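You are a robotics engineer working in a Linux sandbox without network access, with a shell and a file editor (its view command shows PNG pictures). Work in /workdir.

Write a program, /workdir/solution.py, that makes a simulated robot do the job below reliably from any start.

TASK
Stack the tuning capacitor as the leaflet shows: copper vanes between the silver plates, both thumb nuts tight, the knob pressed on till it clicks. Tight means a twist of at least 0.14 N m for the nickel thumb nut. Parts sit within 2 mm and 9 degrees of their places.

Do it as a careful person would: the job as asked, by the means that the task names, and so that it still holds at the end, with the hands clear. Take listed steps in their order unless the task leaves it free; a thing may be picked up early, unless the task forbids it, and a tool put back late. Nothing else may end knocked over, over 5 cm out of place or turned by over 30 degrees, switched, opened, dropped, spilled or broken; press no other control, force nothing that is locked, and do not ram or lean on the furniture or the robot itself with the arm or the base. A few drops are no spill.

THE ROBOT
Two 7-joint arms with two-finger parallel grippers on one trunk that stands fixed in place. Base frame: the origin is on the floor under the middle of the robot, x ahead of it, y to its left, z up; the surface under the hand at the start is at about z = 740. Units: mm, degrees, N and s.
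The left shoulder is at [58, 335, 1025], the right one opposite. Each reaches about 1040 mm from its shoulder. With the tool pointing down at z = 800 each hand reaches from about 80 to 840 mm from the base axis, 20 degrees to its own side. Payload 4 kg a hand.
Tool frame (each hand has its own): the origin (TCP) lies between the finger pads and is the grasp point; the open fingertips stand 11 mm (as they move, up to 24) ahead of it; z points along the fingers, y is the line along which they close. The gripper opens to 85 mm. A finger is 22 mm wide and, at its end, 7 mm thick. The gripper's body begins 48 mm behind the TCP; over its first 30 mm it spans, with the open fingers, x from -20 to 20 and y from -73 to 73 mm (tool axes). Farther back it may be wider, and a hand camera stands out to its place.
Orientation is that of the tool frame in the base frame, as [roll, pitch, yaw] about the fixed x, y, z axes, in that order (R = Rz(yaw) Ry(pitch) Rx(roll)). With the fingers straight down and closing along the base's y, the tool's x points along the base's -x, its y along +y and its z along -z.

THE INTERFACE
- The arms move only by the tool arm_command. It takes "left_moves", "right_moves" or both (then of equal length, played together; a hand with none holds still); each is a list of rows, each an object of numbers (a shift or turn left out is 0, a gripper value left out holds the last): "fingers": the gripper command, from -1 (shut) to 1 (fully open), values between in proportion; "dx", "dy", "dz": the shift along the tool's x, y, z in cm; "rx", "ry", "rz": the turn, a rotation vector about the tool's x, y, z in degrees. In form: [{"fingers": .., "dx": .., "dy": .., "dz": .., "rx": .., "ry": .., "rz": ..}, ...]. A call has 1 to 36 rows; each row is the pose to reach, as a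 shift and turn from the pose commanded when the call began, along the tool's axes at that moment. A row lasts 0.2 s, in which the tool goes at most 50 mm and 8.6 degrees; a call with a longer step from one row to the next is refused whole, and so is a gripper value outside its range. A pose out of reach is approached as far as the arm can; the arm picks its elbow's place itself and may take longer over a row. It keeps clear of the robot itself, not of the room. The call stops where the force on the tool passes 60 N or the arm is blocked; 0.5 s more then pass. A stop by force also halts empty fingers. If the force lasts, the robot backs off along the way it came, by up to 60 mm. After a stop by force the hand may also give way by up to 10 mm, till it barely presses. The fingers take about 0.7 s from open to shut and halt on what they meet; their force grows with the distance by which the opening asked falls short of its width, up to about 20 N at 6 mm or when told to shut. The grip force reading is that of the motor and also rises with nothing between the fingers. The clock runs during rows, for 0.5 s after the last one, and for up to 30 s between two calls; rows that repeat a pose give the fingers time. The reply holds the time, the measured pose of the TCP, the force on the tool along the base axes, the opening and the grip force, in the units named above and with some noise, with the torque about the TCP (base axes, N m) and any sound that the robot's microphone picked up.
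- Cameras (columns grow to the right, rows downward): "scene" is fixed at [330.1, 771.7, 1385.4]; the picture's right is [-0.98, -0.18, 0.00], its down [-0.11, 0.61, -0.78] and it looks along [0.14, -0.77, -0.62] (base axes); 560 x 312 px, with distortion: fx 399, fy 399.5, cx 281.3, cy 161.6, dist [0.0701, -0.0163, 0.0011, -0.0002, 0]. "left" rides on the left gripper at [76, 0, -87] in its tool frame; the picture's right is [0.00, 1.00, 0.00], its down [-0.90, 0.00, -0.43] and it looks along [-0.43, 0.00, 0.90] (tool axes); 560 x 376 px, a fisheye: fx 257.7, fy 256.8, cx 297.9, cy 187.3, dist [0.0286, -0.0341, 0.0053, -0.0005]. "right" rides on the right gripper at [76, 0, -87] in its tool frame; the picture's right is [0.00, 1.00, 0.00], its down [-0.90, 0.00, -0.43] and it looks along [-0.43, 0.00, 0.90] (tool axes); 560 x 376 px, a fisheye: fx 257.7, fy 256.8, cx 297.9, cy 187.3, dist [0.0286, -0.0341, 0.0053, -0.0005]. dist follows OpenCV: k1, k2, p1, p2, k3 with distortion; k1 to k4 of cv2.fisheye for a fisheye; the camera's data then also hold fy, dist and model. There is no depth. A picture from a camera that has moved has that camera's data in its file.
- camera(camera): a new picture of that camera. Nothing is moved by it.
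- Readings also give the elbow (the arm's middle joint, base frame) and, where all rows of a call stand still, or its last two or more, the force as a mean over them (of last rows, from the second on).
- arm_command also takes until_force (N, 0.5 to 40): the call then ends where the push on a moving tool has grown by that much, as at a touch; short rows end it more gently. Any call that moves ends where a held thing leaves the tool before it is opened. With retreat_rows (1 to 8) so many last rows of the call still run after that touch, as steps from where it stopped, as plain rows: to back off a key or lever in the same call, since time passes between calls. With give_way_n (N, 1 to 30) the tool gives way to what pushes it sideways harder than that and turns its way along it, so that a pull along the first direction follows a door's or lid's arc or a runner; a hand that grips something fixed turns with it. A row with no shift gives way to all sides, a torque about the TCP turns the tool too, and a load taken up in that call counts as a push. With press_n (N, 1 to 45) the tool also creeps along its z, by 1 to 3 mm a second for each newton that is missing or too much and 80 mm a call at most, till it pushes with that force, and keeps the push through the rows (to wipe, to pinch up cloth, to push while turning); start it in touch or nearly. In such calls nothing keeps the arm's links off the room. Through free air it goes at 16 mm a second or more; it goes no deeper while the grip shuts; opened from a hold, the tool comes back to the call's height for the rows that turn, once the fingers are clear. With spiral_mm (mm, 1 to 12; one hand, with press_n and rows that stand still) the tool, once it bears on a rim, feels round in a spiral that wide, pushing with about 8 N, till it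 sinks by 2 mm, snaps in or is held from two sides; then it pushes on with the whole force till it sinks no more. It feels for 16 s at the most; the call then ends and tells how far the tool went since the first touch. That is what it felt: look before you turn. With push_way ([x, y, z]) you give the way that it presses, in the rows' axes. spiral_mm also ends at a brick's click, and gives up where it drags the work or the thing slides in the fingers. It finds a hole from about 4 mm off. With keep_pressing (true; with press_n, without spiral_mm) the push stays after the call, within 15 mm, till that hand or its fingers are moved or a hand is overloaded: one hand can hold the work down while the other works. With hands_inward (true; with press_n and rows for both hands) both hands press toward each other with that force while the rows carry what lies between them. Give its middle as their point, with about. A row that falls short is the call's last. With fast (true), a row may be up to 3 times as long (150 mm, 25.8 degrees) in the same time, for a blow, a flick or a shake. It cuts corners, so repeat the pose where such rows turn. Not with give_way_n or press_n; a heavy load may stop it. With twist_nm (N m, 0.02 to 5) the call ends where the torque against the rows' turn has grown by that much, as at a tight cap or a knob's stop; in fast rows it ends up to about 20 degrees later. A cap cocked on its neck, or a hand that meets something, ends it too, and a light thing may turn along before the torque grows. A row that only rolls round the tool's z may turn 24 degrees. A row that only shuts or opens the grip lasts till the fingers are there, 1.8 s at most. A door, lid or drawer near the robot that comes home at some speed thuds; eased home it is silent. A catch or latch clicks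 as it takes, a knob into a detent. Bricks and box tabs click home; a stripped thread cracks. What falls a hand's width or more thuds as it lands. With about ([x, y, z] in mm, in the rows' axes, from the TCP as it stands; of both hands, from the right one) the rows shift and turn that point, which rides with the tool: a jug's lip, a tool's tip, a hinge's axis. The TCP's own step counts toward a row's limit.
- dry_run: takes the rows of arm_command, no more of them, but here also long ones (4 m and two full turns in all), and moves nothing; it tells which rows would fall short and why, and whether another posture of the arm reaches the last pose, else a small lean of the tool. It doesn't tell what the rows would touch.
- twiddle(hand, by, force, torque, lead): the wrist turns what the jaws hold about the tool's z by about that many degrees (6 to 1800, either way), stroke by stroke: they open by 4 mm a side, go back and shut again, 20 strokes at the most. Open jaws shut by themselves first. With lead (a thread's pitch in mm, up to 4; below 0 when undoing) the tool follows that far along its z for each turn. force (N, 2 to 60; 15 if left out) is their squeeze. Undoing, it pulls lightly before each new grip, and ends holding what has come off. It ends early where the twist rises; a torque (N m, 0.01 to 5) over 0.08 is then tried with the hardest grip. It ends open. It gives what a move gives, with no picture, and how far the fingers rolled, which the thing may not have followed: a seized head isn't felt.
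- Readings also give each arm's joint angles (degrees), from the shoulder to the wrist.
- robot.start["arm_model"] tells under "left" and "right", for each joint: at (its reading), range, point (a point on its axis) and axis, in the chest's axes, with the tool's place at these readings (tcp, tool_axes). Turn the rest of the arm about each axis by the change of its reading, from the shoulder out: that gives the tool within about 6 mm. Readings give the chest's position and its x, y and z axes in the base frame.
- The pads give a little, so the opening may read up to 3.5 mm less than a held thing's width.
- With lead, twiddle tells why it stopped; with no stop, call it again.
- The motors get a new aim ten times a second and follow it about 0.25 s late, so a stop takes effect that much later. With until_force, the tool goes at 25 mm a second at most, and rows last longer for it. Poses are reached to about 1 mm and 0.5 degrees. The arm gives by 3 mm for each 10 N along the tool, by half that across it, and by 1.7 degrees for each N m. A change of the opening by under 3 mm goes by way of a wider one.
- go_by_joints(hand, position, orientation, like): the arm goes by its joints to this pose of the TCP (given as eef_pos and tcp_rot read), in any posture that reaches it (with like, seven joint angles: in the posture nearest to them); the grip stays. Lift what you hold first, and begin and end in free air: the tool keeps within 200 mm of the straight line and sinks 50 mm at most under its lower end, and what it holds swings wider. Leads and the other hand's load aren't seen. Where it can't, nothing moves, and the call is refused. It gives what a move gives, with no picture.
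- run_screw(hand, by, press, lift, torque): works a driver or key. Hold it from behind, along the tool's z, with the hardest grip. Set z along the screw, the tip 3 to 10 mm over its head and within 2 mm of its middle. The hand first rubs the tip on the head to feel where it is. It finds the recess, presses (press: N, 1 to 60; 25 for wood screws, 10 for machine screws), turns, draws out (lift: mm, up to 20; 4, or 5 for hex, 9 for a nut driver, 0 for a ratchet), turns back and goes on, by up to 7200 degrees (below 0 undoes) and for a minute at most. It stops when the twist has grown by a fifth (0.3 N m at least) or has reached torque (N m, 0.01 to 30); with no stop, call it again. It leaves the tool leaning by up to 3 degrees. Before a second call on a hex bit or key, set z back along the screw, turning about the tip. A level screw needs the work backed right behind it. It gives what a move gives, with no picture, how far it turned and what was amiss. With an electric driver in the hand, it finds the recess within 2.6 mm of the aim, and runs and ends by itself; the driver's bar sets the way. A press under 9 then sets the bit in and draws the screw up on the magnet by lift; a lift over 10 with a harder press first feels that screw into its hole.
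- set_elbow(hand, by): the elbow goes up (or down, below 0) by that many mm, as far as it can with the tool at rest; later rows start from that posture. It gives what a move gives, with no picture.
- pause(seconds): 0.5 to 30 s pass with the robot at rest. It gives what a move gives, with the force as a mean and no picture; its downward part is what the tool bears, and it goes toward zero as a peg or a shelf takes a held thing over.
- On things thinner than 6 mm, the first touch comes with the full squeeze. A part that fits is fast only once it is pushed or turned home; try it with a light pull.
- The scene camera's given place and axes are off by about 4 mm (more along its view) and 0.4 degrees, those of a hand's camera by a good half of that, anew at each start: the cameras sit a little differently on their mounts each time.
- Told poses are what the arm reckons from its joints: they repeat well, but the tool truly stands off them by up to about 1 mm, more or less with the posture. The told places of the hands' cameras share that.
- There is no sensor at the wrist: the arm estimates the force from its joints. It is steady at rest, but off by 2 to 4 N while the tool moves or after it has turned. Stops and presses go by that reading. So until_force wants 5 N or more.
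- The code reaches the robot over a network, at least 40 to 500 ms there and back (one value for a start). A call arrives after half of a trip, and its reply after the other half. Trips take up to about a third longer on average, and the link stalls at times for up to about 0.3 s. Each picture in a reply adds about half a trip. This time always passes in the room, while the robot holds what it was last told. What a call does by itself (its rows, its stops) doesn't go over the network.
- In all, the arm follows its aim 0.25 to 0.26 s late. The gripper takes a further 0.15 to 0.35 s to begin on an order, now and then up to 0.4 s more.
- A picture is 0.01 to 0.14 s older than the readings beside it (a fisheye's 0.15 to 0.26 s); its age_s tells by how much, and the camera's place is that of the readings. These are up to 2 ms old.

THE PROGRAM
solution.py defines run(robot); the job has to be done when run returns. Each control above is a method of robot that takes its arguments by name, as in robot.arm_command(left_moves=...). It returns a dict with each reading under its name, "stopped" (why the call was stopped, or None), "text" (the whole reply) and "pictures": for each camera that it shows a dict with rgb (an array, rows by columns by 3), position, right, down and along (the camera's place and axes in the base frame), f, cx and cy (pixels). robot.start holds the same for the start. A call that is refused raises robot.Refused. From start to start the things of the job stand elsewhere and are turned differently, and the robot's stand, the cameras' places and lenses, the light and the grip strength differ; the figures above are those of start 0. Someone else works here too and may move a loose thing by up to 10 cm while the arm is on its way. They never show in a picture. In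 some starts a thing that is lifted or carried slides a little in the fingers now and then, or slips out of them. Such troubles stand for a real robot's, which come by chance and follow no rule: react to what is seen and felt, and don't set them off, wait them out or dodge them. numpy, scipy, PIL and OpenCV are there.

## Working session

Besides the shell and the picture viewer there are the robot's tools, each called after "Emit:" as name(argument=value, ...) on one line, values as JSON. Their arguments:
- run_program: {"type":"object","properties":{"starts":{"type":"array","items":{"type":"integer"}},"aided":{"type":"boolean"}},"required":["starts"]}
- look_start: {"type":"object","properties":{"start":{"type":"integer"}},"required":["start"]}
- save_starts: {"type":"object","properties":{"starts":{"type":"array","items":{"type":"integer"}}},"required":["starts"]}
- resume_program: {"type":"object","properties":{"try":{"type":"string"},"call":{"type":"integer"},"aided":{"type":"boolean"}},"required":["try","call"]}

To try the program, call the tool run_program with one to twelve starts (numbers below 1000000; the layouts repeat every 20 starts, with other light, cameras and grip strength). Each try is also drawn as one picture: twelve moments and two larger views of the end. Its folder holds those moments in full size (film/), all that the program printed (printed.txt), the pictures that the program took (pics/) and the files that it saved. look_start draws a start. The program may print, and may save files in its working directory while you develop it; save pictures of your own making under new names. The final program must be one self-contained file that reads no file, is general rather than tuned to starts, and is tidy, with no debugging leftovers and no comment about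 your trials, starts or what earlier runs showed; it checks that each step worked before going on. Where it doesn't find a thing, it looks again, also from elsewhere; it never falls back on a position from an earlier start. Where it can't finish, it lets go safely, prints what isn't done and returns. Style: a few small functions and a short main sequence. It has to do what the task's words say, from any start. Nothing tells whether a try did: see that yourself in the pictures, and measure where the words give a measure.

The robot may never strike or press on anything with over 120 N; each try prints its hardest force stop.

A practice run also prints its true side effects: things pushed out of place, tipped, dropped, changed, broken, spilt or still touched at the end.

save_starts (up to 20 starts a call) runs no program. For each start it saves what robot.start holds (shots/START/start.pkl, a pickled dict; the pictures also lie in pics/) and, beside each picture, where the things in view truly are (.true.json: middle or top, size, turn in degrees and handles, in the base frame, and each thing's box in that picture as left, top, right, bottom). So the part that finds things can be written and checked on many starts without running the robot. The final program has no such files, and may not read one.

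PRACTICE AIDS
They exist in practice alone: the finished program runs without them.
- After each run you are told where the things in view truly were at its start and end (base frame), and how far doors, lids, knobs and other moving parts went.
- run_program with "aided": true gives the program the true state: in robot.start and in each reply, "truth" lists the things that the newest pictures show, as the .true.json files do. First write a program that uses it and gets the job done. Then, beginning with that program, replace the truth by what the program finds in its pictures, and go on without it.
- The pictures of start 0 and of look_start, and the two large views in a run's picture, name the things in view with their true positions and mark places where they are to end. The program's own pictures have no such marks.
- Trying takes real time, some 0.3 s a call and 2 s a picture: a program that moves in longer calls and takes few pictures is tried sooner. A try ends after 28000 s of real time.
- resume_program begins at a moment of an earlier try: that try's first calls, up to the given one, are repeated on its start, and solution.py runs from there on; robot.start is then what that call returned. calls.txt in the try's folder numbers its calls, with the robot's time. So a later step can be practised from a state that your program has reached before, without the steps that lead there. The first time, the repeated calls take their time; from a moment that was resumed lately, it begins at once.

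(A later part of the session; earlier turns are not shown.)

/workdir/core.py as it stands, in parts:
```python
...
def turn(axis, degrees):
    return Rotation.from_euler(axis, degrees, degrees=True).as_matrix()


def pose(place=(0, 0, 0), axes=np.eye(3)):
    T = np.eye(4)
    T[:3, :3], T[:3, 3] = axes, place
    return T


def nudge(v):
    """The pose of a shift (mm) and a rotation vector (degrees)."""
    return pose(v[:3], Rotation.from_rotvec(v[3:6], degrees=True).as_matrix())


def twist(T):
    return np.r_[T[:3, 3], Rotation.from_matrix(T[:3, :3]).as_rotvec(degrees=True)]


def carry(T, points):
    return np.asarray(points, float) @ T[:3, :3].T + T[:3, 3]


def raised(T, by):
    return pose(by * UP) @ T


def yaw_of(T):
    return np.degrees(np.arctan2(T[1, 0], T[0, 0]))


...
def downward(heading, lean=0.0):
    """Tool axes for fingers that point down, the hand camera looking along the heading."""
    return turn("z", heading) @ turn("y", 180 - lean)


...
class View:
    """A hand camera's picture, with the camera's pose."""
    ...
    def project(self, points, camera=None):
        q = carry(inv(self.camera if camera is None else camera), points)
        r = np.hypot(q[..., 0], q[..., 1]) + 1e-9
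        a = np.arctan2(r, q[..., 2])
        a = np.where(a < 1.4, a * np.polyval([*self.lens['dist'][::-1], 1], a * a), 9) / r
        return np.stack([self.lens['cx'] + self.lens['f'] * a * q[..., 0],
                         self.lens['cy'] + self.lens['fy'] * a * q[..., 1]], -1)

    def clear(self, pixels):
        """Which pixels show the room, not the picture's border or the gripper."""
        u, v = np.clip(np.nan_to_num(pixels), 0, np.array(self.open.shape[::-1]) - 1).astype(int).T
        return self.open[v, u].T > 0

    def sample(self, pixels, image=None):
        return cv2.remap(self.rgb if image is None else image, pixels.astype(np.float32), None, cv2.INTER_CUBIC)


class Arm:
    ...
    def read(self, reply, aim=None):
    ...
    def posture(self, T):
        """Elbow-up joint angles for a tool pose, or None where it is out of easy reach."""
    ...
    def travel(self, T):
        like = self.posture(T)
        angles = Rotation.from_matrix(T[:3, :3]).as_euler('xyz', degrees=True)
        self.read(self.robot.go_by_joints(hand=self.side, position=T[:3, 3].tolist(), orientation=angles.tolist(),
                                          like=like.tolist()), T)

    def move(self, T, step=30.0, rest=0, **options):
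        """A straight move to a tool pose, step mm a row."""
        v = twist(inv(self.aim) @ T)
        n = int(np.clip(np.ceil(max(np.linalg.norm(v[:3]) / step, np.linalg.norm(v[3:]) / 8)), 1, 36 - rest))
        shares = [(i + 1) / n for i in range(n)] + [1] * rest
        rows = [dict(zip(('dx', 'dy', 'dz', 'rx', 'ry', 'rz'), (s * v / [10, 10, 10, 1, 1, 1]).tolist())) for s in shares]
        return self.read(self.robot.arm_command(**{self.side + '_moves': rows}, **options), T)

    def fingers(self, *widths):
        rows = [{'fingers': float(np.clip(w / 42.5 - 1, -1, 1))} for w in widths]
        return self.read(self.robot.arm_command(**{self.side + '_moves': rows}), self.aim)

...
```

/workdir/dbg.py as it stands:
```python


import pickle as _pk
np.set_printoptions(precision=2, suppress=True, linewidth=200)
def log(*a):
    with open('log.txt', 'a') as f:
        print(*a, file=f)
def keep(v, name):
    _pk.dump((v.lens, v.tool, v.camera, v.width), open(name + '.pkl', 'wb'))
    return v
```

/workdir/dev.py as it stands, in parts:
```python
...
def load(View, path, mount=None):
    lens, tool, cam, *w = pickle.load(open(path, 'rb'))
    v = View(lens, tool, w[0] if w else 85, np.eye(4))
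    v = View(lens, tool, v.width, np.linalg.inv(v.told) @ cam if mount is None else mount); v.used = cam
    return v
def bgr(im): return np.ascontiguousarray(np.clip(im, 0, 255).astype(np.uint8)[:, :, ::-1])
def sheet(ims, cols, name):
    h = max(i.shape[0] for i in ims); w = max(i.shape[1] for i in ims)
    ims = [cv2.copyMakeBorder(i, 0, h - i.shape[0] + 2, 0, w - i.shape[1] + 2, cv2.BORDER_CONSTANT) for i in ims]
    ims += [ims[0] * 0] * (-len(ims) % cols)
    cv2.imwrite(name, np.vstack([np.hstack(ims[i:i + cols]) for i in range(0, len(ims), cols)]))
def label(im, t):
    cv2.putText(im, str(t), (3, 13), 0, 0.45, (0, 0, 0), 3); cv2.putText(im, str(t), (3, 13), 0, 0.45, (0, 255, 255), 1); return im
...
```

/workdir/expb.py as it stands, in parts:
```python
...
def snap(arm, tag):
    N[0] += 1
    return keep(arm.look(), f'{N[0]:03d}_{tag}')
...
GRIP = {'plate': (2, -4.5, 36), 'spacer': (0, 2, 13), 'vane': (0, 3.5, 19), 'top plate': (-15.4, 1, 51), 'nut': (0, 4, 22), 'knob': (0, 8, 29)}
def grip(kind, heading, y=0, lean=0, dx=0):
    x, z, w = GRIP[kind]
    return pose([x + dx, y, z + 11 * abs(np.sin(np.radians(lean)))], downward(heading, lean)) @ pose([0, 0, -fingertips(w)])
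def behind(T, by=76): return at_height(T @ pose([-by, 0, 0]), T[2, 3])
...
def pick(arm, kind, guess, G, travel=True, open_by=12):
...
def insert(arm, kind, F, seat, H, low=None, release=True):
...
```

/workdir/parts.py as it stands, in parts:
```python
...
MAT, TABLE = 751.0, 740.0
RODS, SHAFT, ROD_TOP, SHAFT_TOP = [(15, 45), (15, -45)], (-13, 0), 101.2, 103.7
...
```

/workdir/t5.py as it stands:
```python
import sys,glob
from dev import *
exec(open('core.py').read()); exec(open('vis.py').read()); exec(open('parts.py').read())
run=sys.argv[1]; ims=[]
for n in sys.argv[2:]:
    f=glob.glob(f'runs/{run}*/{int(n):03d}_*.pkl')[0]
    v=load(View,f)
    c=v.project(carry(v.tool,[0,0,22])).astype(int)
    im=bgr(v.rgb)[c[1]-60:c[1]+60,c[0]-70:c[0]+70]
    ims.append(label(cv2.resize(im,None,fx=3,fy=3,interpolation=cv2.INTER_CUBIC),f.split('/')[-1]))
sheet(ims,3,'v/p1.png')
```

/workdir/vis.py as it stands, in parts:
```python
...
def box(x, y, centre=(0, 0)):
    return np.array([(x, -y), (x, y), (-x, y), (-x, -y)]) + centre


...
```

View /workdir/runs/010_start0/film.png

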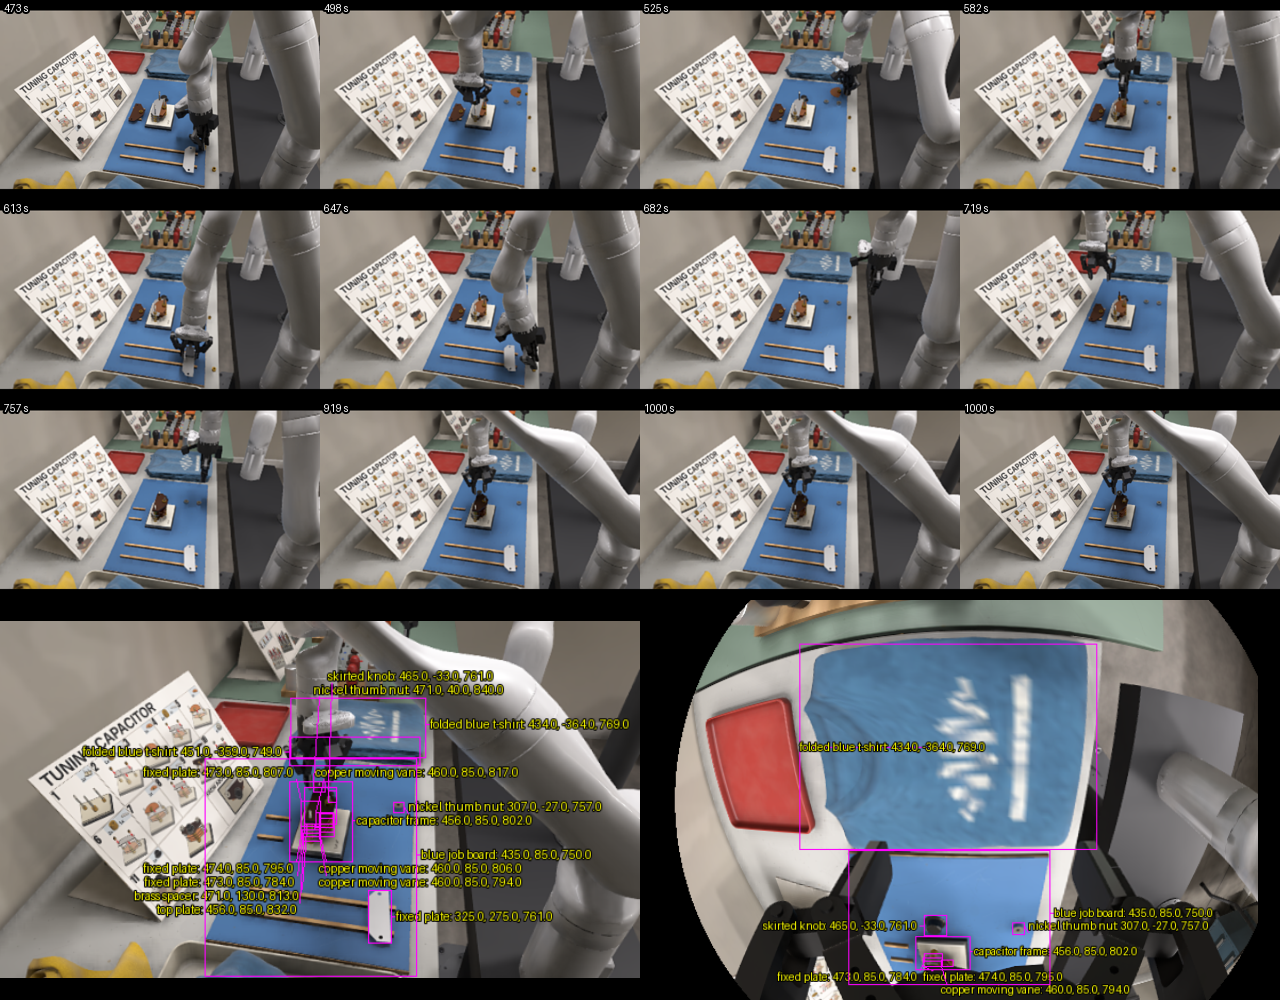

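```bash
cd /workdir
cat > run2.py <<'E'
GRIP['knob'] = (0, 6, 29)
def run(robot):
    L, R = Arm(robot, 'left'), Arm(robot, 'right')
    L.mount = nudge(np.array([0.08, -2.76, 1.84, -0.09, 0.27, -0.28]))
    F = pose([456.2, 85, MAT])
    R.travel(pose([380, -380, 1000], downward(90)))
    H = pick(L, 'knob', pose([465, -33, MAT]), grip('knob', 180))
    F, H = insert(L, 'knob', F, (*SHAFT, 93, 0), H, release=False)
    def z(tag):
        r = L.reply
        log(tag, 'knob z', round((L.tool @ H)[2, 3] - MAT, 2), L.force, r['stopped'] and r['stopped'][:60], {k: v for k, v in r.items() if k not in ('pictures', 'text', 'stopped') and not k.startswith(('left', 'right', 'chest'))})
    z('in')
    for i in range(10):
        L.move(raised(L.aim, -1.5), step=0.5, rest=3); z('press')
        if L.force[2] > 30: break
    log(L.reply['text'])
    snap(L, 'pressed')
    for i in range(9):
        L.move(raised(L.aim, 1.5), step=0.5, rest=3); z('pull')
        if L.force[2] < -8: break
    L.fingers(45); L.move(raised(L.aim, 20), rest=2); snap(L, 'end')
    L.move(behind(L.aim, 70), rest=2); snap(L, 'end')
E
cat core.py vis.py parts.py dbg.py expb.py run2.py > solution.py
```

```text
(no output)
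```

Emit:
run_program(starts=[0])

```text
start 0: the program ran to its end; ended at 96 s after 47 calls; force stops 0; side effects: none; picture: runs/011_start0/film.png
truly, at the start (base frame, mm): capacitor frame middle [456.0, 85.0, 802.0], turned -90.0 degrees; fixed plate middle [325.0, 280.0, 761.0], turned -90.0 degrees; brass spacer middle [512.0, 202.0, 756.0], turned -178.0 degrees; brass spacer middle [287.0, 88.0, 756.0], turned 138.0 degrees; copper moving vane middle [326.0, -120.0, 757.0], turned -90.0 degrees; fixed plate middle [395.0, 280.0, 761.0], turned -90.0 degrees; brass spacer middle [259.0, 43.0, 745.0], turned 17.0 degrees; brass spacer middle [276.0, -106.0, 756.0], turned -81.0 degrees; copper moving vane middle [414.0, -120.0, 757.0], turned -90.0 degrees; fixed plate middle [465.0, 280.0, 761.0], turned -90.0 degrees; brass spacer middle [242.0, 296.0, 745.0], turned -60.0 degrees; brass spacer middle [342.0, 106.0, 756.0], turned 83.0 degrees; copper moving vane middle [502.0, -120.0, 757.0], turned -90.0 degrees; fixed plate middle [535.0, 280.0, 761.0], turned -90.0 degrees; brass spacer middle [276.0, 218.0, 756.0], turned 110.0 degrees; brass spacer middle [339.0, 199.0, 756.0], turned 153.0 degrees
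truly, at the end (base frame, mm): capacitor frame middle [456.0, 85.0, 802.0], turned -90.0 degrees; fixed plate middle [325.0, 280.0, 761.0], turned -90.0 degrees; brass spacer middle [512.0, 202.0, 756.0], turned -178.0 degrees; brass spacer middle [287.0, 88.0, 756.0], turned 138.0 degrees; copper moving vane middle [326.0, -120.0, 757.0], turned -90.0 degrees; fixed plate middle [395.0, 280.0, 761.0], turned -90.0 degrees; brass spacer middle [259.0, 43.0, 745.0], turned 17.0 degrees; brass spacer middle [276.0, -106.0, 756.0], turned -81.0 degrees; copper moving vane middle [414.0, -120.0, 757.0], turned -90.0 degrees; fixed plate middle [465.0, 280.0, 761.0], turned -90.0 degrees; brass spacer middle [242.0, 296.0, 745.0], turned -60.0 degrees; brass spacer middle [342.0, 106.0, 756.0], turned 83.0 degrees; copper moving vane middle [502.0, -120.0, 757.0], turned -90.0 degrees; fixed plate middle [535.0, 280.0, 761.0], turned -90.0 degrees; brass spacer middle [276.0, 218.0, 756.0], turned 110.0 degrees; brass spacer middle [339.0, 199.0, 756.0], turned 153.0 degrees
```

```bash
cd /workdir && cut -c1-260 runs/011_start0/log.txt; python t5.py 011 3 5 6 7 8 9
```

```text
knob a [464.89 -32.97 750.09   0.     0.     0.  ] 0.963958182201434
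knob ab [464.89 -33.   749.78   0.     0.     0.  ] 0.8745616130597196
   down t=33.4 [465.2 -32.8 779.5] w 40.7 0.1 F [-0.8 -0.5 -1. ] None []
   shut t=35.0 [465.1 -32.8 779.4] w 29.9 19.9 F [-0.9  0.  -0.9] None []
  held [-0.26  0.12  0.01  0.   -0.   -0.  ] 0.6288988873537849 [-0.47  0.03 29.61]
knob frame [456.11  85.2  750.84   0.     0.     0.04] 0.784050320351715
  held [-0.15  0.27  0.01  0.   -0.   -0.  ] 0.6247730956502923
   settle 0 [-0.32  0.29  0.14  0.1  -0.    0.04]
   above t=46.1 [443.4  84.7 886.5] w 29.9 20.0 F [ 0.9 -0.2  0. ] None []
   entered t=49.7 [443.4  84.7 875.7] w 29.9 19.6 F [-1.2 -1.1  0.4] None []
in knob z 95.1 [-1.2 -1.1  0.4] None {'t': 49.7}
press knob z 94.1 [-1.2 -1.2  0.1] None {'t': 52.2}
press knob z 92.3 [-1.8 -1.1 -0.1] None {'t': 54.2}
press knob z 91.9 [-2.  -1.5  2.1] None {'t': 56.2}
press knob z 90.7 [-2.1 -0.8  3.3] None {'t': 58.2, 'heard': 'snap'}
press knob z 90.7 [-4.  -0.3  6.9] None {'t': 60.5}
press knob z 90.7 [-4.4  0.   8.8] None {'t': 62.7}
press knob z 90.7 [-4.8  0.3 10.9] None {'t': 64.7}
press knob z 89.5 [-5.5  0.5 13. ] None {'t': 66.9}
press knob z 89.2 [-4.6  1.3 14.6] None {'t': 68.9}
press knob z 89.2 [-5.2  2.  18.4] None {'t': 70.9}
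t: 70.9
left_eef_pos: [443.5, 84.9, 869.8]
left_tcp_rot: [179.9, -0.1, -0.1]
left_ft_force: [-5.2, 2.0, 18.4]
left_mean force: [-5.22, 1.91, 18.43]
left_moment: [0.21, -0.01, -0.05]
left_width: 29.9
left_finger_force: 19.4
left_joint angles: [32.2, 31.1, -0.3, 99.8, 0.2, 48.9, -32.5]
left_elbow: [247.0, 219.0, 1384.9]
right_eef_pos: [379.5, -380.1, 999.9]
right_tcp_rot: [-179.9, 0.2, -90.2]
right_ft_force: [0.5, 1.9, -1.9]
right_mean force: [0.52, 1.9, -1.82]
right_moment: [-0.43, 0.12, -0.17]
right_width: 85.1
right_finger_force: 0.0
right_joint angles: [-11.5, 5.5, -2.4, 109.9, 0.1, 64.7, -81.1]
right_elbow: [98.3, -343.1, 1444.1]
left joints allow a turn about the tool's z of: [260.0, -200.0]
chest position: [-0.3, -0.1, 1024.9]
chest axes: [[1.0, 0.0, 0.0004], [0.0, 1.0, 0.0], [-0.0004, 0.0, 1.0]]
pull knob z 89.2 [-4.1  1.1 14.6] None {'t': 73.6}
pull knob z 89.2 [-3.5  0.5 12.4] None {'t': 75.7}
pull knob z 89.2 [-2.6  0.   8.6] None {'t': 77.7}
pull knob z 89.2 [-1.9 -0.4  6.8] None {'t': 79.7}
pull knob z 89.2 [-0.9 -0.8  3.1] None {'t': 81.9}
pull knob z 89.2 [-0.2 -1.   0.5] None {'t': 84.1}
pull knob z 89.2 [ 0.3 -1.6 -5.6] None {'t': 86.1}
pull knob z 92.3 [-1.2 -0.9  0.3] None {'t': 88.3, 'heard': 'pop'}
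pull knob z 94.4 [-1.5 -1.5  0.7] None {'t': 90.6}
```

View /workdir/v/p1.png

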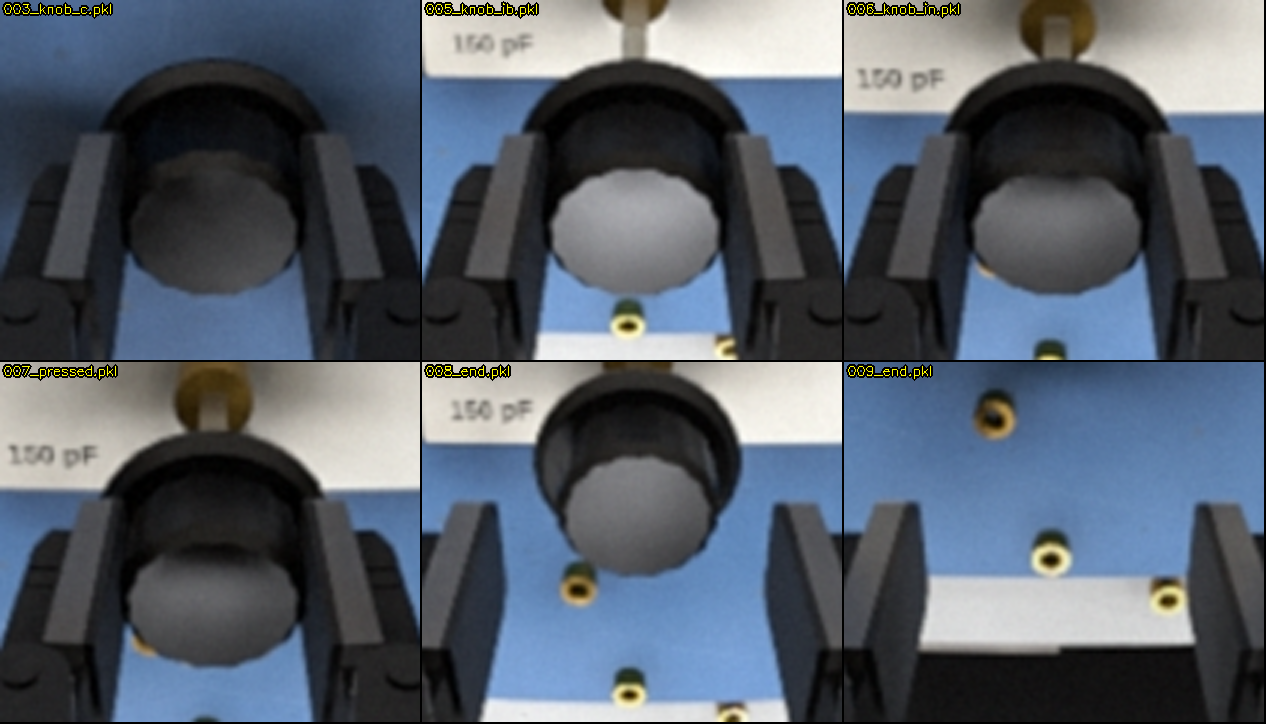

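```bash
cd /workdir
cat > t7.py <<'E'
import pickle,json,glob,numpy as np
for s in range(20):
    d=pickle.load(open(f'shots/{s}/start.pkl','rb'))
    th=[]
    for f in glob.glob(f'shots/{s}/**/*.true.json',recursive=True):
        for t in json.load(open(f))['things']:
            if not any(t['name']==u['name'] and t['centre']==u['centre'] for u in th): th.append(t)
    pl=sorted((t['centre'][0],t['centre'][1],t['yaw']) for t in th if t['name']=='fixed plate')
    print(s,np.round(d['left_eef_pos']),np.round(d['left_tcp_rot'])[2],np.round(d['right_eef_pos']),pl[0],pl[-1],len(pl),np.round(d['chest position']))
E
python t7.py; nproc
```

```text
0 [ 497.  219. 1004.] -180.0 [ 491. -233. 1040.] (325.0, 280.0, -90.0) (535.0, 280.0, -90.0) 4 [  -0.   -0. 1025.]
1 [ 513.  180. 1013.] 180.0 [ 410. -208. 1092.] (325.0, 280.0, -90.0) (535.0, 280.0, -90.0) 4 [  -0.   -0. 1025.]
2 [ 491.  232. 1040.] -180.0 [ 432. -155. 1095.] (325.0, 280.0, -90.0) (535.0, 280.0, -90.0) 4 [   0.   -0. 1025.]
3 [ 416.  196. 1074.] -180.0 [ 413. -203. 1094.] (325.0, 280.0, -90.0) (535.0, 280.0, -90.0) 4 [   0.    0. 1025.]
4 [ 488.  238. 1002.] -180.0 [ 495. -225. 1025.] (325.0, 280.0, -90.0) (535.0, 280.0, -90.0) 4 [  -0.    0. 1025.]
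5 [ 506.  200. 1022.] -180.0 [ 498. -218. 1019.] (325.0, 280.0, -90.0) (535.0, 280.0, -90.0) 4 [  -0.   -0. 1025.]
6 [494. 226. 994.] 180.0 [ 507. -197. 1051.] (375.0, 280.0, -90.0) (585.0, 280.0, -90.0) 4 [  -0.    0. 1025.]
7 [ 453.   78. 1055.] -180.0 [ 554. -376. 1014.] (325.0, 230.0, -90.0) (535.0, 230.0, -90.0) 4 [   0.    0. 1025.]
8 [ 424.  178. 1094.] 180.0 [ 505. -200. 1005.] (325.0, 280.0, -90.0) (535.0, 280.0, -90.0) 4 [   0.    0. 1025.]
9 [ 505.  201. 1047.] 180.0 [ 515. -173. 1002.] (432.0, 334.0, -91.0) (642.0, 332.0, -91.0) 4 [  -0.    0. 1025.]
10 [ 443.  122. 1080.] -180.0 [ 482. -251. 1004.] (425.0, 230.0, -90.0) (635.0, 230.0, -90.0) 4 [  -0.   -0. 1025.]
11 [ 442.  128. 1088.] -180.0 [ 475. -263. 1054.] (318.0, 237.0, -90.0) (528.0, 237.0, -90.0) 4 [   0.    0. 1025.]
12 [ 433.  155. 1092.] -180.0 [ 405. -218. 1090.] (325.0, 230.0, -90.0) (535.0, 230.0, -90.0) 4 [   0.   -0. 1025.]
13 [ 424.  177. 1097.] -180.0 [ 418. -192. 1078.] (325.0, 280.0, -90.0) (535.0, 280.0, -90.0) 4 [  -0.    0. 1025.]
14 [ 429.  164. 1101.] 180.0 [ 505. -201.  995.] (375.0, 330.0, -90.0) (585.0, 330.0, -90.0) 4 [  -0.   -0. 1025.]
15 [ 453.   76. 1090.] -180.0 [ 449. -308. 1066.] (325.0, 230.0, -90.0) (535.0, 230.0, -90.0) 4 [  -0.   -0. 1025.]
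16 [ 428.  169. 1060.] -180.0 [ 428. -169. 1058.] (375.0, 280.0, -90.0) (585.0, 280.0, -90.0) 4 [  -0.    0. 1025.]
17 [ 456.   56. 1007.] 180.0 [ 442. -316. 1062.] (325.0, 180.0, -90.0) (535.0, 180.0, -90.0) 4 [   0.   -0. 1025.]
18 [ 518.  163. 1009.] -180.0 [ 421. -186. 1102.] (525.0, 280.0, -90.0) (735.0, 280.0, -90.0) 4 [   0.    0. 1025.]
19 [ 438.  142. 1065.] -180.0 [ 506. -199.  999.] (325.0, 280.0, -90.0) (535.0, 280.0, -90.0) 4 [   0.   -0. 1025.]
2
```

```bash
cd /workdir && cat > chart.py <<'E'


# ---------------------------------------------------------------- top-down charts

class Chart:
    """A square of the bench as seen from straight above, blended from the views that look down on it most steeply."""

    def __init__(self, views, centre, half, z, cell=1.0):
        self.cell, self.corner = cell, np.array(centre[:2], float) - half
        steps = np.arange(0, 2 * half + cell / 2, cell)
        self.places = self.corner + np.stack(np.meshgrid(steps, steps, indexing='ij'), -1)
        points = np.dstack([self.places, np.full(self.places.shape[:2], float(z))])
        total, colour = 1e-12, 0
        for view in views:
            pixels = view.project(points)
            sight = view.camera[:3, 3] - points
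            weight = view.clear(pixels) * (sight[..., 2] / np.linalg.norm(sight, axis=2)) ** 16
            total, colour = total + weight, colour + weight[..., None] * view.sample(pixels)
        self.seen = total > 1e-6
        self.rgb = colour / total[..., None]
        self.light = self.rgb.mean(2)
        self.blue = (self.rgb[..., 2] - self.rgb[..., 0]) / (3 * self.light + 30)

    def match(self, evidence, outline, margin, yaws):
        """How well the evidence fills an outline and leaves its margin empty: best score and yaw for each cell."""
        n = int((np.linalg.norm(outline, axis=1).max() + margin) / self.cell) + 2
        evidence = np.where(self.seen, evidence - 0.5, 0).astype(np.float32)
        scores = []
        for yaw in yaws:
            inside = np.zeros((2 * n + 1, 2 * n + 1), np.uint8)
            corners = (outline @ turn('z', yaw)[:2, :2].T / self.cell + n)[:, ::-1]
            cv2.fillPoly(inside, [np.round(corners * 8).astype(np.int32)], 1, shift=3)
            depth = cv2.distanceTransform(1 - inside, cv2.DIST_L2, 3) * self.cell
            around = (depth > 0.3 * margin) & (depth <= margin)
            kernel = inside / inside.sum() - around / around.sum()
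            scores.append(cv2.filter2D(evidence, -1, kernel.astype(np.float32), borderType=cv2.BORDER_CONSTANT))
        return np.max(scores, 0), np.array(yaws)[np.argmax(scores, 0)]

    def peaks(self, score, yaw, least, apart):
        """The poses at which a score is highest, best first."""
        score = score.copy()
        while score.max() > least:
            cell = np.unravel_index(score.argmax(), score.shape)
            yield pose([*self.places[cell], 0], turn('z', yaw[cell])), float(score[cell])
            score[np.linalg.norm(self.places - self.places[cell], axis=2) < apart] = -1
E
cat > t8.py <<'E'
import pickle,time
from dev import *
for f in 'core vis parts chart'.split(): exec(open(f+'.py').read())
MAT_SHAPE=box(165,280)
ims=[]
for s in range(20):
    d=pickle.load(open(f'shots/{s}/start.pkl','rb'))
    vs=[View(d['pictures'][k],pose(d[k+'_eef_pos'],turn('xyz',d[k+'_tcp_rot'])),85,np.eye(4)) for k in ('left','right')]
    t=time.time()
    c=Chart(vs,(550,50),600,MAT,4)
    sc,yw=c.match(np.clip((c.blue-0.06)/0.06,0,1),MAT_SHAPE,20,range(-90,90,3))
    M,k=next(c.peaks(sc,yw,0,100))
    print(s,M[:2,3],round(yaw_of(M)),round(k,2),round(time.time()-t,1))
    im=bgr(c.rgb); cv2.polylines(im,[np.round((carry(M,np.c_[MAT_SHAPE,np.zeros(4)])[:,:2]-c.corner)/4)[:,::-1].astype(np.int32)],True,(0,0,255))
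    ims.append(label(np.ascontiguousarray(im[60:250][::-1,::-1]),s))
sheet(ims,5,'v/p1.png')
E
python t8.py
```

```text
0 [442.  90.] 0 0.49 0.6
1 [438.  90.] 0 0.67 0.5
2 [430.  82.] 0 0.51 0.5
3 [ 426. -242.] -3 0.51 0.4
4 [ 442. -242.] 0 0.46 0.4
5 [ 442. -242.] 0 0.51 0.4
6 [486.  86.] 0 0.62 0.4
7 [434.  34.] 0 0.58 0.4
8 [434.  82.] 0 0.63 0.4
9 [542. 134.] 0 0.59 0.4
10 [538.  34.] 0 0.61 0.4
11 [434.  34.] 0 0.57 0.4
12 [430.  34.] 0 0.61 0.3
13 [434.  78.] 0 0.6 0.3
14 [486. 130.] 0 0.66 0.3
15 [ 434. -282.] -3 0.44 0.3
16 [482.  86.] 0 0.64 0.4
17 [442. -14.] 0 0.63 0.4
18 [634.  82.] 0 0.63 0.4
19 [438.  86.] 0 0.65 0.4
```

View /workdir/v/p1.png

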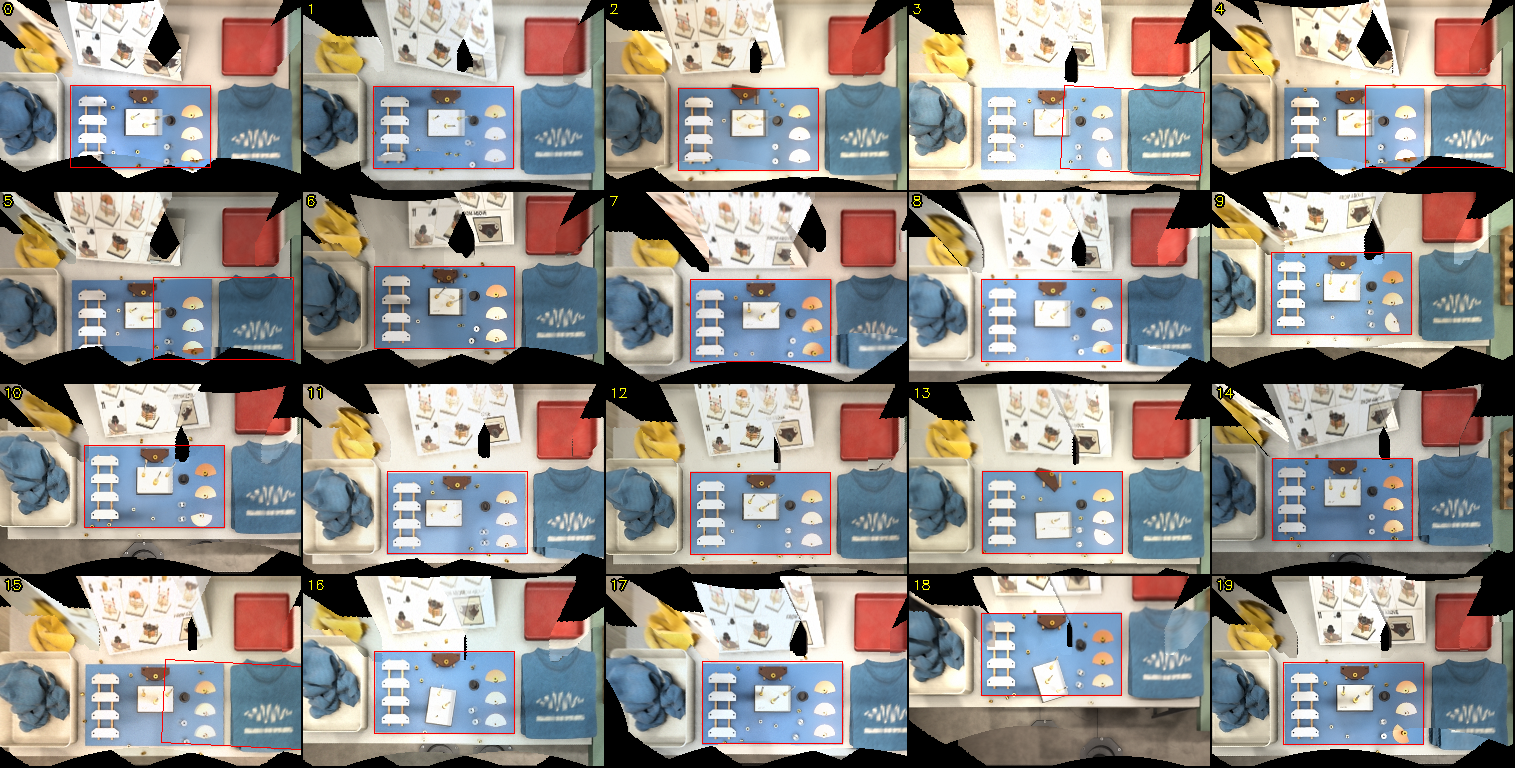

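```bash
cd /workdir && python - <<'E'
s=open('chart.py').read()
s=s.replace("""            depth = cv2.distanceTransform(1 - inside, cv2.DIST_L2, 3) * self.cell
            around = (depth > 0.3 * margin) & (depth <= margin)
            kernel = inside / inside.sum() - around / around.sum()
""","""            away = self.cell * (cv2.distanceTransform(1 - inside, cv2.DIST_L2, 3) - cv2.distanceTransform(inside, cv2.DIST_L2, 3))
            within, around = (away < 0) & (away > -2 * margin), (away > 0.3 * margin) & (away <= margin)
            kernel = within / within.sum() - around / around.sum()
""")
open('chart.py','w').write(s)
E
sed -i 's/MAT_SHAPE,20,range(-90,90,3)/MAT_SHAPE,12,range(-90,90,2)/; s/M,k=next(c.peaks(sc,yw,0,100))/g=c.peaks(sc,yw,0,60); M,k=next(g); k2=next(g)[1]/; s/round(k,2),/round(k,2),round(k2,2),/' t8.py; python t8.py
```

```text
0 [438.  82.] 0 0.61 0.44 0.6
1 [438.  90.] 0 0.84 0.52 0.5
2 [434.  82.] 0 0.69 0.49 0.5
3 [ 422. -242.] -2 0.48 0.45 0.5
4 [430.  82.] 0 0.51 0.44 0.5
5 [434.  86.] 0 0.59 0.43 0.5
6 [486.  82.] 0 0.81 0.56 0.5
7 [430.  34.] 0 0.82 0.49 0.5
8 [442.  78.] 0 0.74 0.54 0.5
9 [542. 134.] 0 0.7 0.46 0.5
10 [538.  34.] 0 0.7 0.41 0.5
11 [430.  34.] 0 0.69 0.49 0.5
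12 [438.  34.] 0 0.73 0.44 0.6
13 [438.  78.] 0 0.74 0.51 0.5
14 [486. 130.] 0 0.83 0.54 0.5
15 [430.  30.] 0 0.56 0.4 0.5
16 [482.  86.] 0 0.74 0.57 0.6
17 [438. -14.] 0 0.77 0.46 0.5
18 [634.  86.] 0 0.7 0.54 0.5
19 [438.  78.] 0 0.77 0.5 0.5
```

```bash
cd /workdir && cat > t9.py <<'E'
import pickle,time
from dev import *
for f in 'core vis parts chart'.split(): exec(open(f+'.py').read())
C={0:(435,85),6:(485,85),7:(435,35),9:(541,137),10:(535,35),11:(428,42),12:(435,35),14:(485,135),15:(435,35),16:(485,85),17:(435,-15),18:(635,85)}
def gains(rgb):
    p=rgb.reshape(-1,3).astype(float); p=p[p.max(1)<252]
    w=np.median(p[p.min(1)>np.percentile(p.min(1),75)],0); return w.mean()/w
for s in range(20):
    d=pickle.load(open(f'shots/{s}/start.pkl','rb')); o=[]
    for k in ('left','right'):
        v=View(d['pictures'][k],pose(d[k+'_eef_pos'],turn('xyz',d[k+'_tcp_rot'])),85,np.eye(4))
        g=gains(v.rgb); 
        for b in (0,1):
            if b: v.rgb=(v.rgb*g).astype(np.float32)
            c=Chart([v],C.get(s,(435,85)),300,MAT,3); q=c.places-C.get(s,(435,85))
            m=c.seen&(abs(q[...,0])<150)&(abs(q[...,1])<270); t=c.seen&(abs(q[...,0])>175)&(abs(q[...,0])<195)&(abs(q[...,1])<270)
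            o.append(f"{np.percentile(c.blue[m],[40,65,95])} {np.median(c.blue[t]):5.2f}")
        o.append(str(g))
    print(s,' | '.join(o))
E
python t9.py
```

```text
0 [0.15 0.2  0.23]  0.00 | [0.16 0.21 0.24]  0.01 | [0.98 1.   1.02] | [0.09 0.14 0.17] -0.06 | [0.13 0.18 0.21] -0.01 | [0.93 1.02 1.06]
1 [0.12 0.17 0.21] -0.01 | [0.13 0.17 0.21] -0.01 | [1.   0.99 1.01] | [0.12 0.18 0.21] -0.00 | [0.13 0.19 0.22]  0.00 | [0.99 0.99 1.02]
2 [0.08 0.12 0.16] -0.06 | [0.13 0.17 0.21] -0.01 | [0.93 0.99 1.1 ] | [0.08 0.13 0.16] -0.04 | [0.12 0.16 0.19] -0.00 | [0.94 1.   1.06]
3 [0.06 0.09 0.13] -0.00 | [0.01 0.04 0.08] -0.05 | [1.1  0.98 0.93] | [0.07 0.12 0.15] -0.01 | [0.09 0.14 0.17]  0.01 | [0.98 0.99 1.04]
4 [0.07 0.12 0.15] -0.06 | [0.12 0.17 0.2 ] -0.01 | [0.92 1.02 1.08] | [0.09 0.14 0.16] -0.01 | [0.1  0.15 0.18]  0.00 | [0.98 1.01 1.02]
5 [0.1  0.14 0.18] -0.04 | [0.14 0.19 0.22] -0.00 | [0.94 0.99 1.08] | [0.13 0.18 0.2 ] -0.02 | [0.16 0.21 0.23]  0.00 | [0.97 0.98 1.05]
6 [0.11 0.15 0.19] -0.04 | [0.16 0.2  0.23]  0.00 | [0.94 0.99 1.08] | [0.1  0.16 0.19] -0.04 | [0.14 0.2  0.23] -0.00 | [0.95 0.99 1.07]
7 [0.13 0.16 0.2 ] -0.01 | [0.15 0.17 0.21]  0.00 | [0.98 1.   1.02] | [0.11 0.15 0.17] -0.06 | [0.17 0.21 0.23]  0.00 | [0.9  1.01 1.11]
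8 [0.11 0.14 0.17] -0.01 | [0.13 0.15 0.18]  0.01 | [0.98 1.01 1.01] | [0.12 0.18 0.21] -0.02 | [0.14 0.2  0.22] -0.00 | [0.97 0.99 1.04]
9 [0.11 0.13 0.17] -0.02 | [0.12 0.14 0.18] -0.01 | [0.98 1.   1.01] | [0.09 0.15 0.17] -0.05 | [0.14 0.2  0.22]  0.00 | [0.93 0.97 1.11]
10 [0.11 0.14 0.17] -0.04 | [0.15 0.18 0.22]  0.01 | [0.94 0.99 1.08] | [0.1  0.16 0.19] -0.04 | [0.14 0.2  0.22] -0.00 | [0.95 0.99 1.07]
11 [0.1  0.13 0.16] -0.01 | [0.12 0.14 0.17]  0.01 | [0.98 0.99 1.03] | [0.09 0.14 0.17] -0.03 | [0.12 0.17 0.2 ]  0.00 | [0.96 1.   1.05]
12 [0.11 0.14 0.18] -0.02 | [0.13 0.16 0.2 ]  0.00 | [0.98 0.98 1.04] | [0.09 0.14 0.17] -0.04 | [0.13 0.18 0.21] -0.00 | [0.94 1.   1.07]
13 [0.1  0.14 0.17] -0.03 | [0.13 0.16 0.2 ]  0.00 | [0.96 0.98 1.06] | [0.09 0.15 0.18] -0.04 | [0.11 0.17 0.2 ] -0.02 | [0.97 0.99 1.05]
14 [0.15 0.17 0.2 ] -0.01 | [0.16 0.19 0.22]  0.00 | [0.99 0.99 1.03] | [0.16 0.19 0.21] -0.02 | [0.18 0.21 0.23] -0.00 | [0.97 0.99 1.04]
15 [0.07 0.1  0.13] -0.04 | [0.11 0.13 0.16] -0.00 | [0.93 1.03 1.04] | [0.08 0.14 0.16] -0.04 | [0.12 0.17 0.2 ] -0.01 | [0.95 0.98 1.07]
16 [0.11 0.14 0.18] -0.00 | [0.12 0.15 0.18]  0.01 | [0.98 1.01 1.01] | [0.12 0.18 0.21]  0.00 | [0.13 0.19 0.22]  0.01 | [1.   0.98 1.03]
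17 [0.15 0.18 0.22]  0.01 | [0.15 0.18 0.22]  0.01 | [1.   0.99 1.01] | [0.1  0.15 0.18] -0.02 | [0.1  0.15 0.19] -0.02 | [0.99 1.   1.01]
18 [0.12 0.16 0.18] -0.03 | [0.12 0.15 0.17] -0.03 | [0.99 1.02 0.98] | [0.11 0.16 0.18] -0.04 | [0.12 0.17 0.19] -0.03 | [0.97 1.03 1.  ]
19 [0.13 0.16 0.19] -0.02 | [0.16 0.18 0.22]  0.01 | [0.96 0.99 1.05] | [0.12 0.17 0.19] -0.04 | [0.16 0.21 0.23]  0.00 | [0.94 0.99 1.08]
```

```bash
cd /workdir && cat > run4.py <<'E'
MAT_SHAPE = box(165, 280)
def lookout(arm, spot, height, lean=-15):
    for share in np.linspace(0, 1, 21):
        T = pose([0, 0, height], downward(180, lean))
        T[:2, 3] = (1 - share) * np.array(spot) + share * np.array([520, 100 * arm.sign]) - carry(T, [76, 0, -87])[:2]
        if arm.posture(T) is not None:
            return T
def run(robot):
    L, R = Arm(robot, 'left'), Arm(robot, 'right')
    vs = [keep(View(robot.start['pictures'][a.side], a.tool, a.width, np.eye(4)), 'start_' + a.side) for a in (L, R)]
    R.travel(pose([380, -480, 1080], downward(90)))
    L.travel(lookout(L, (520, 80), 1060)); L.move(L.aim, rest=1); vs.append(snap(L, 'over'))
    c = Chart(vs[2:], (550, 50), 600, MAT, 4)
    M, k = next(c.peaks(*c.match(np.clip((c.blue + 0.04) / 0.18, 0, 1), MAT_SHAPE, 12, range(-90, 90, 2)), 0, 100))
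    log(twist(M), k)
    for x, y in ((-100, 190), (-100, 0), (-100, -190), (120, -190), (120, 0), (120, 190)):
        T = lookout(L, carry(M, [x, y, 0])[:2], 930)
        L.travel(T); L.move(T, rest=1); snap(L, 'sv'); log(T[:3, 3], L.joints, L.reply['t'])
E
cat core.py vis.py parts.py chart.py dbg.py expb.py run4.py > solution.py
```

```text
(no output)
```

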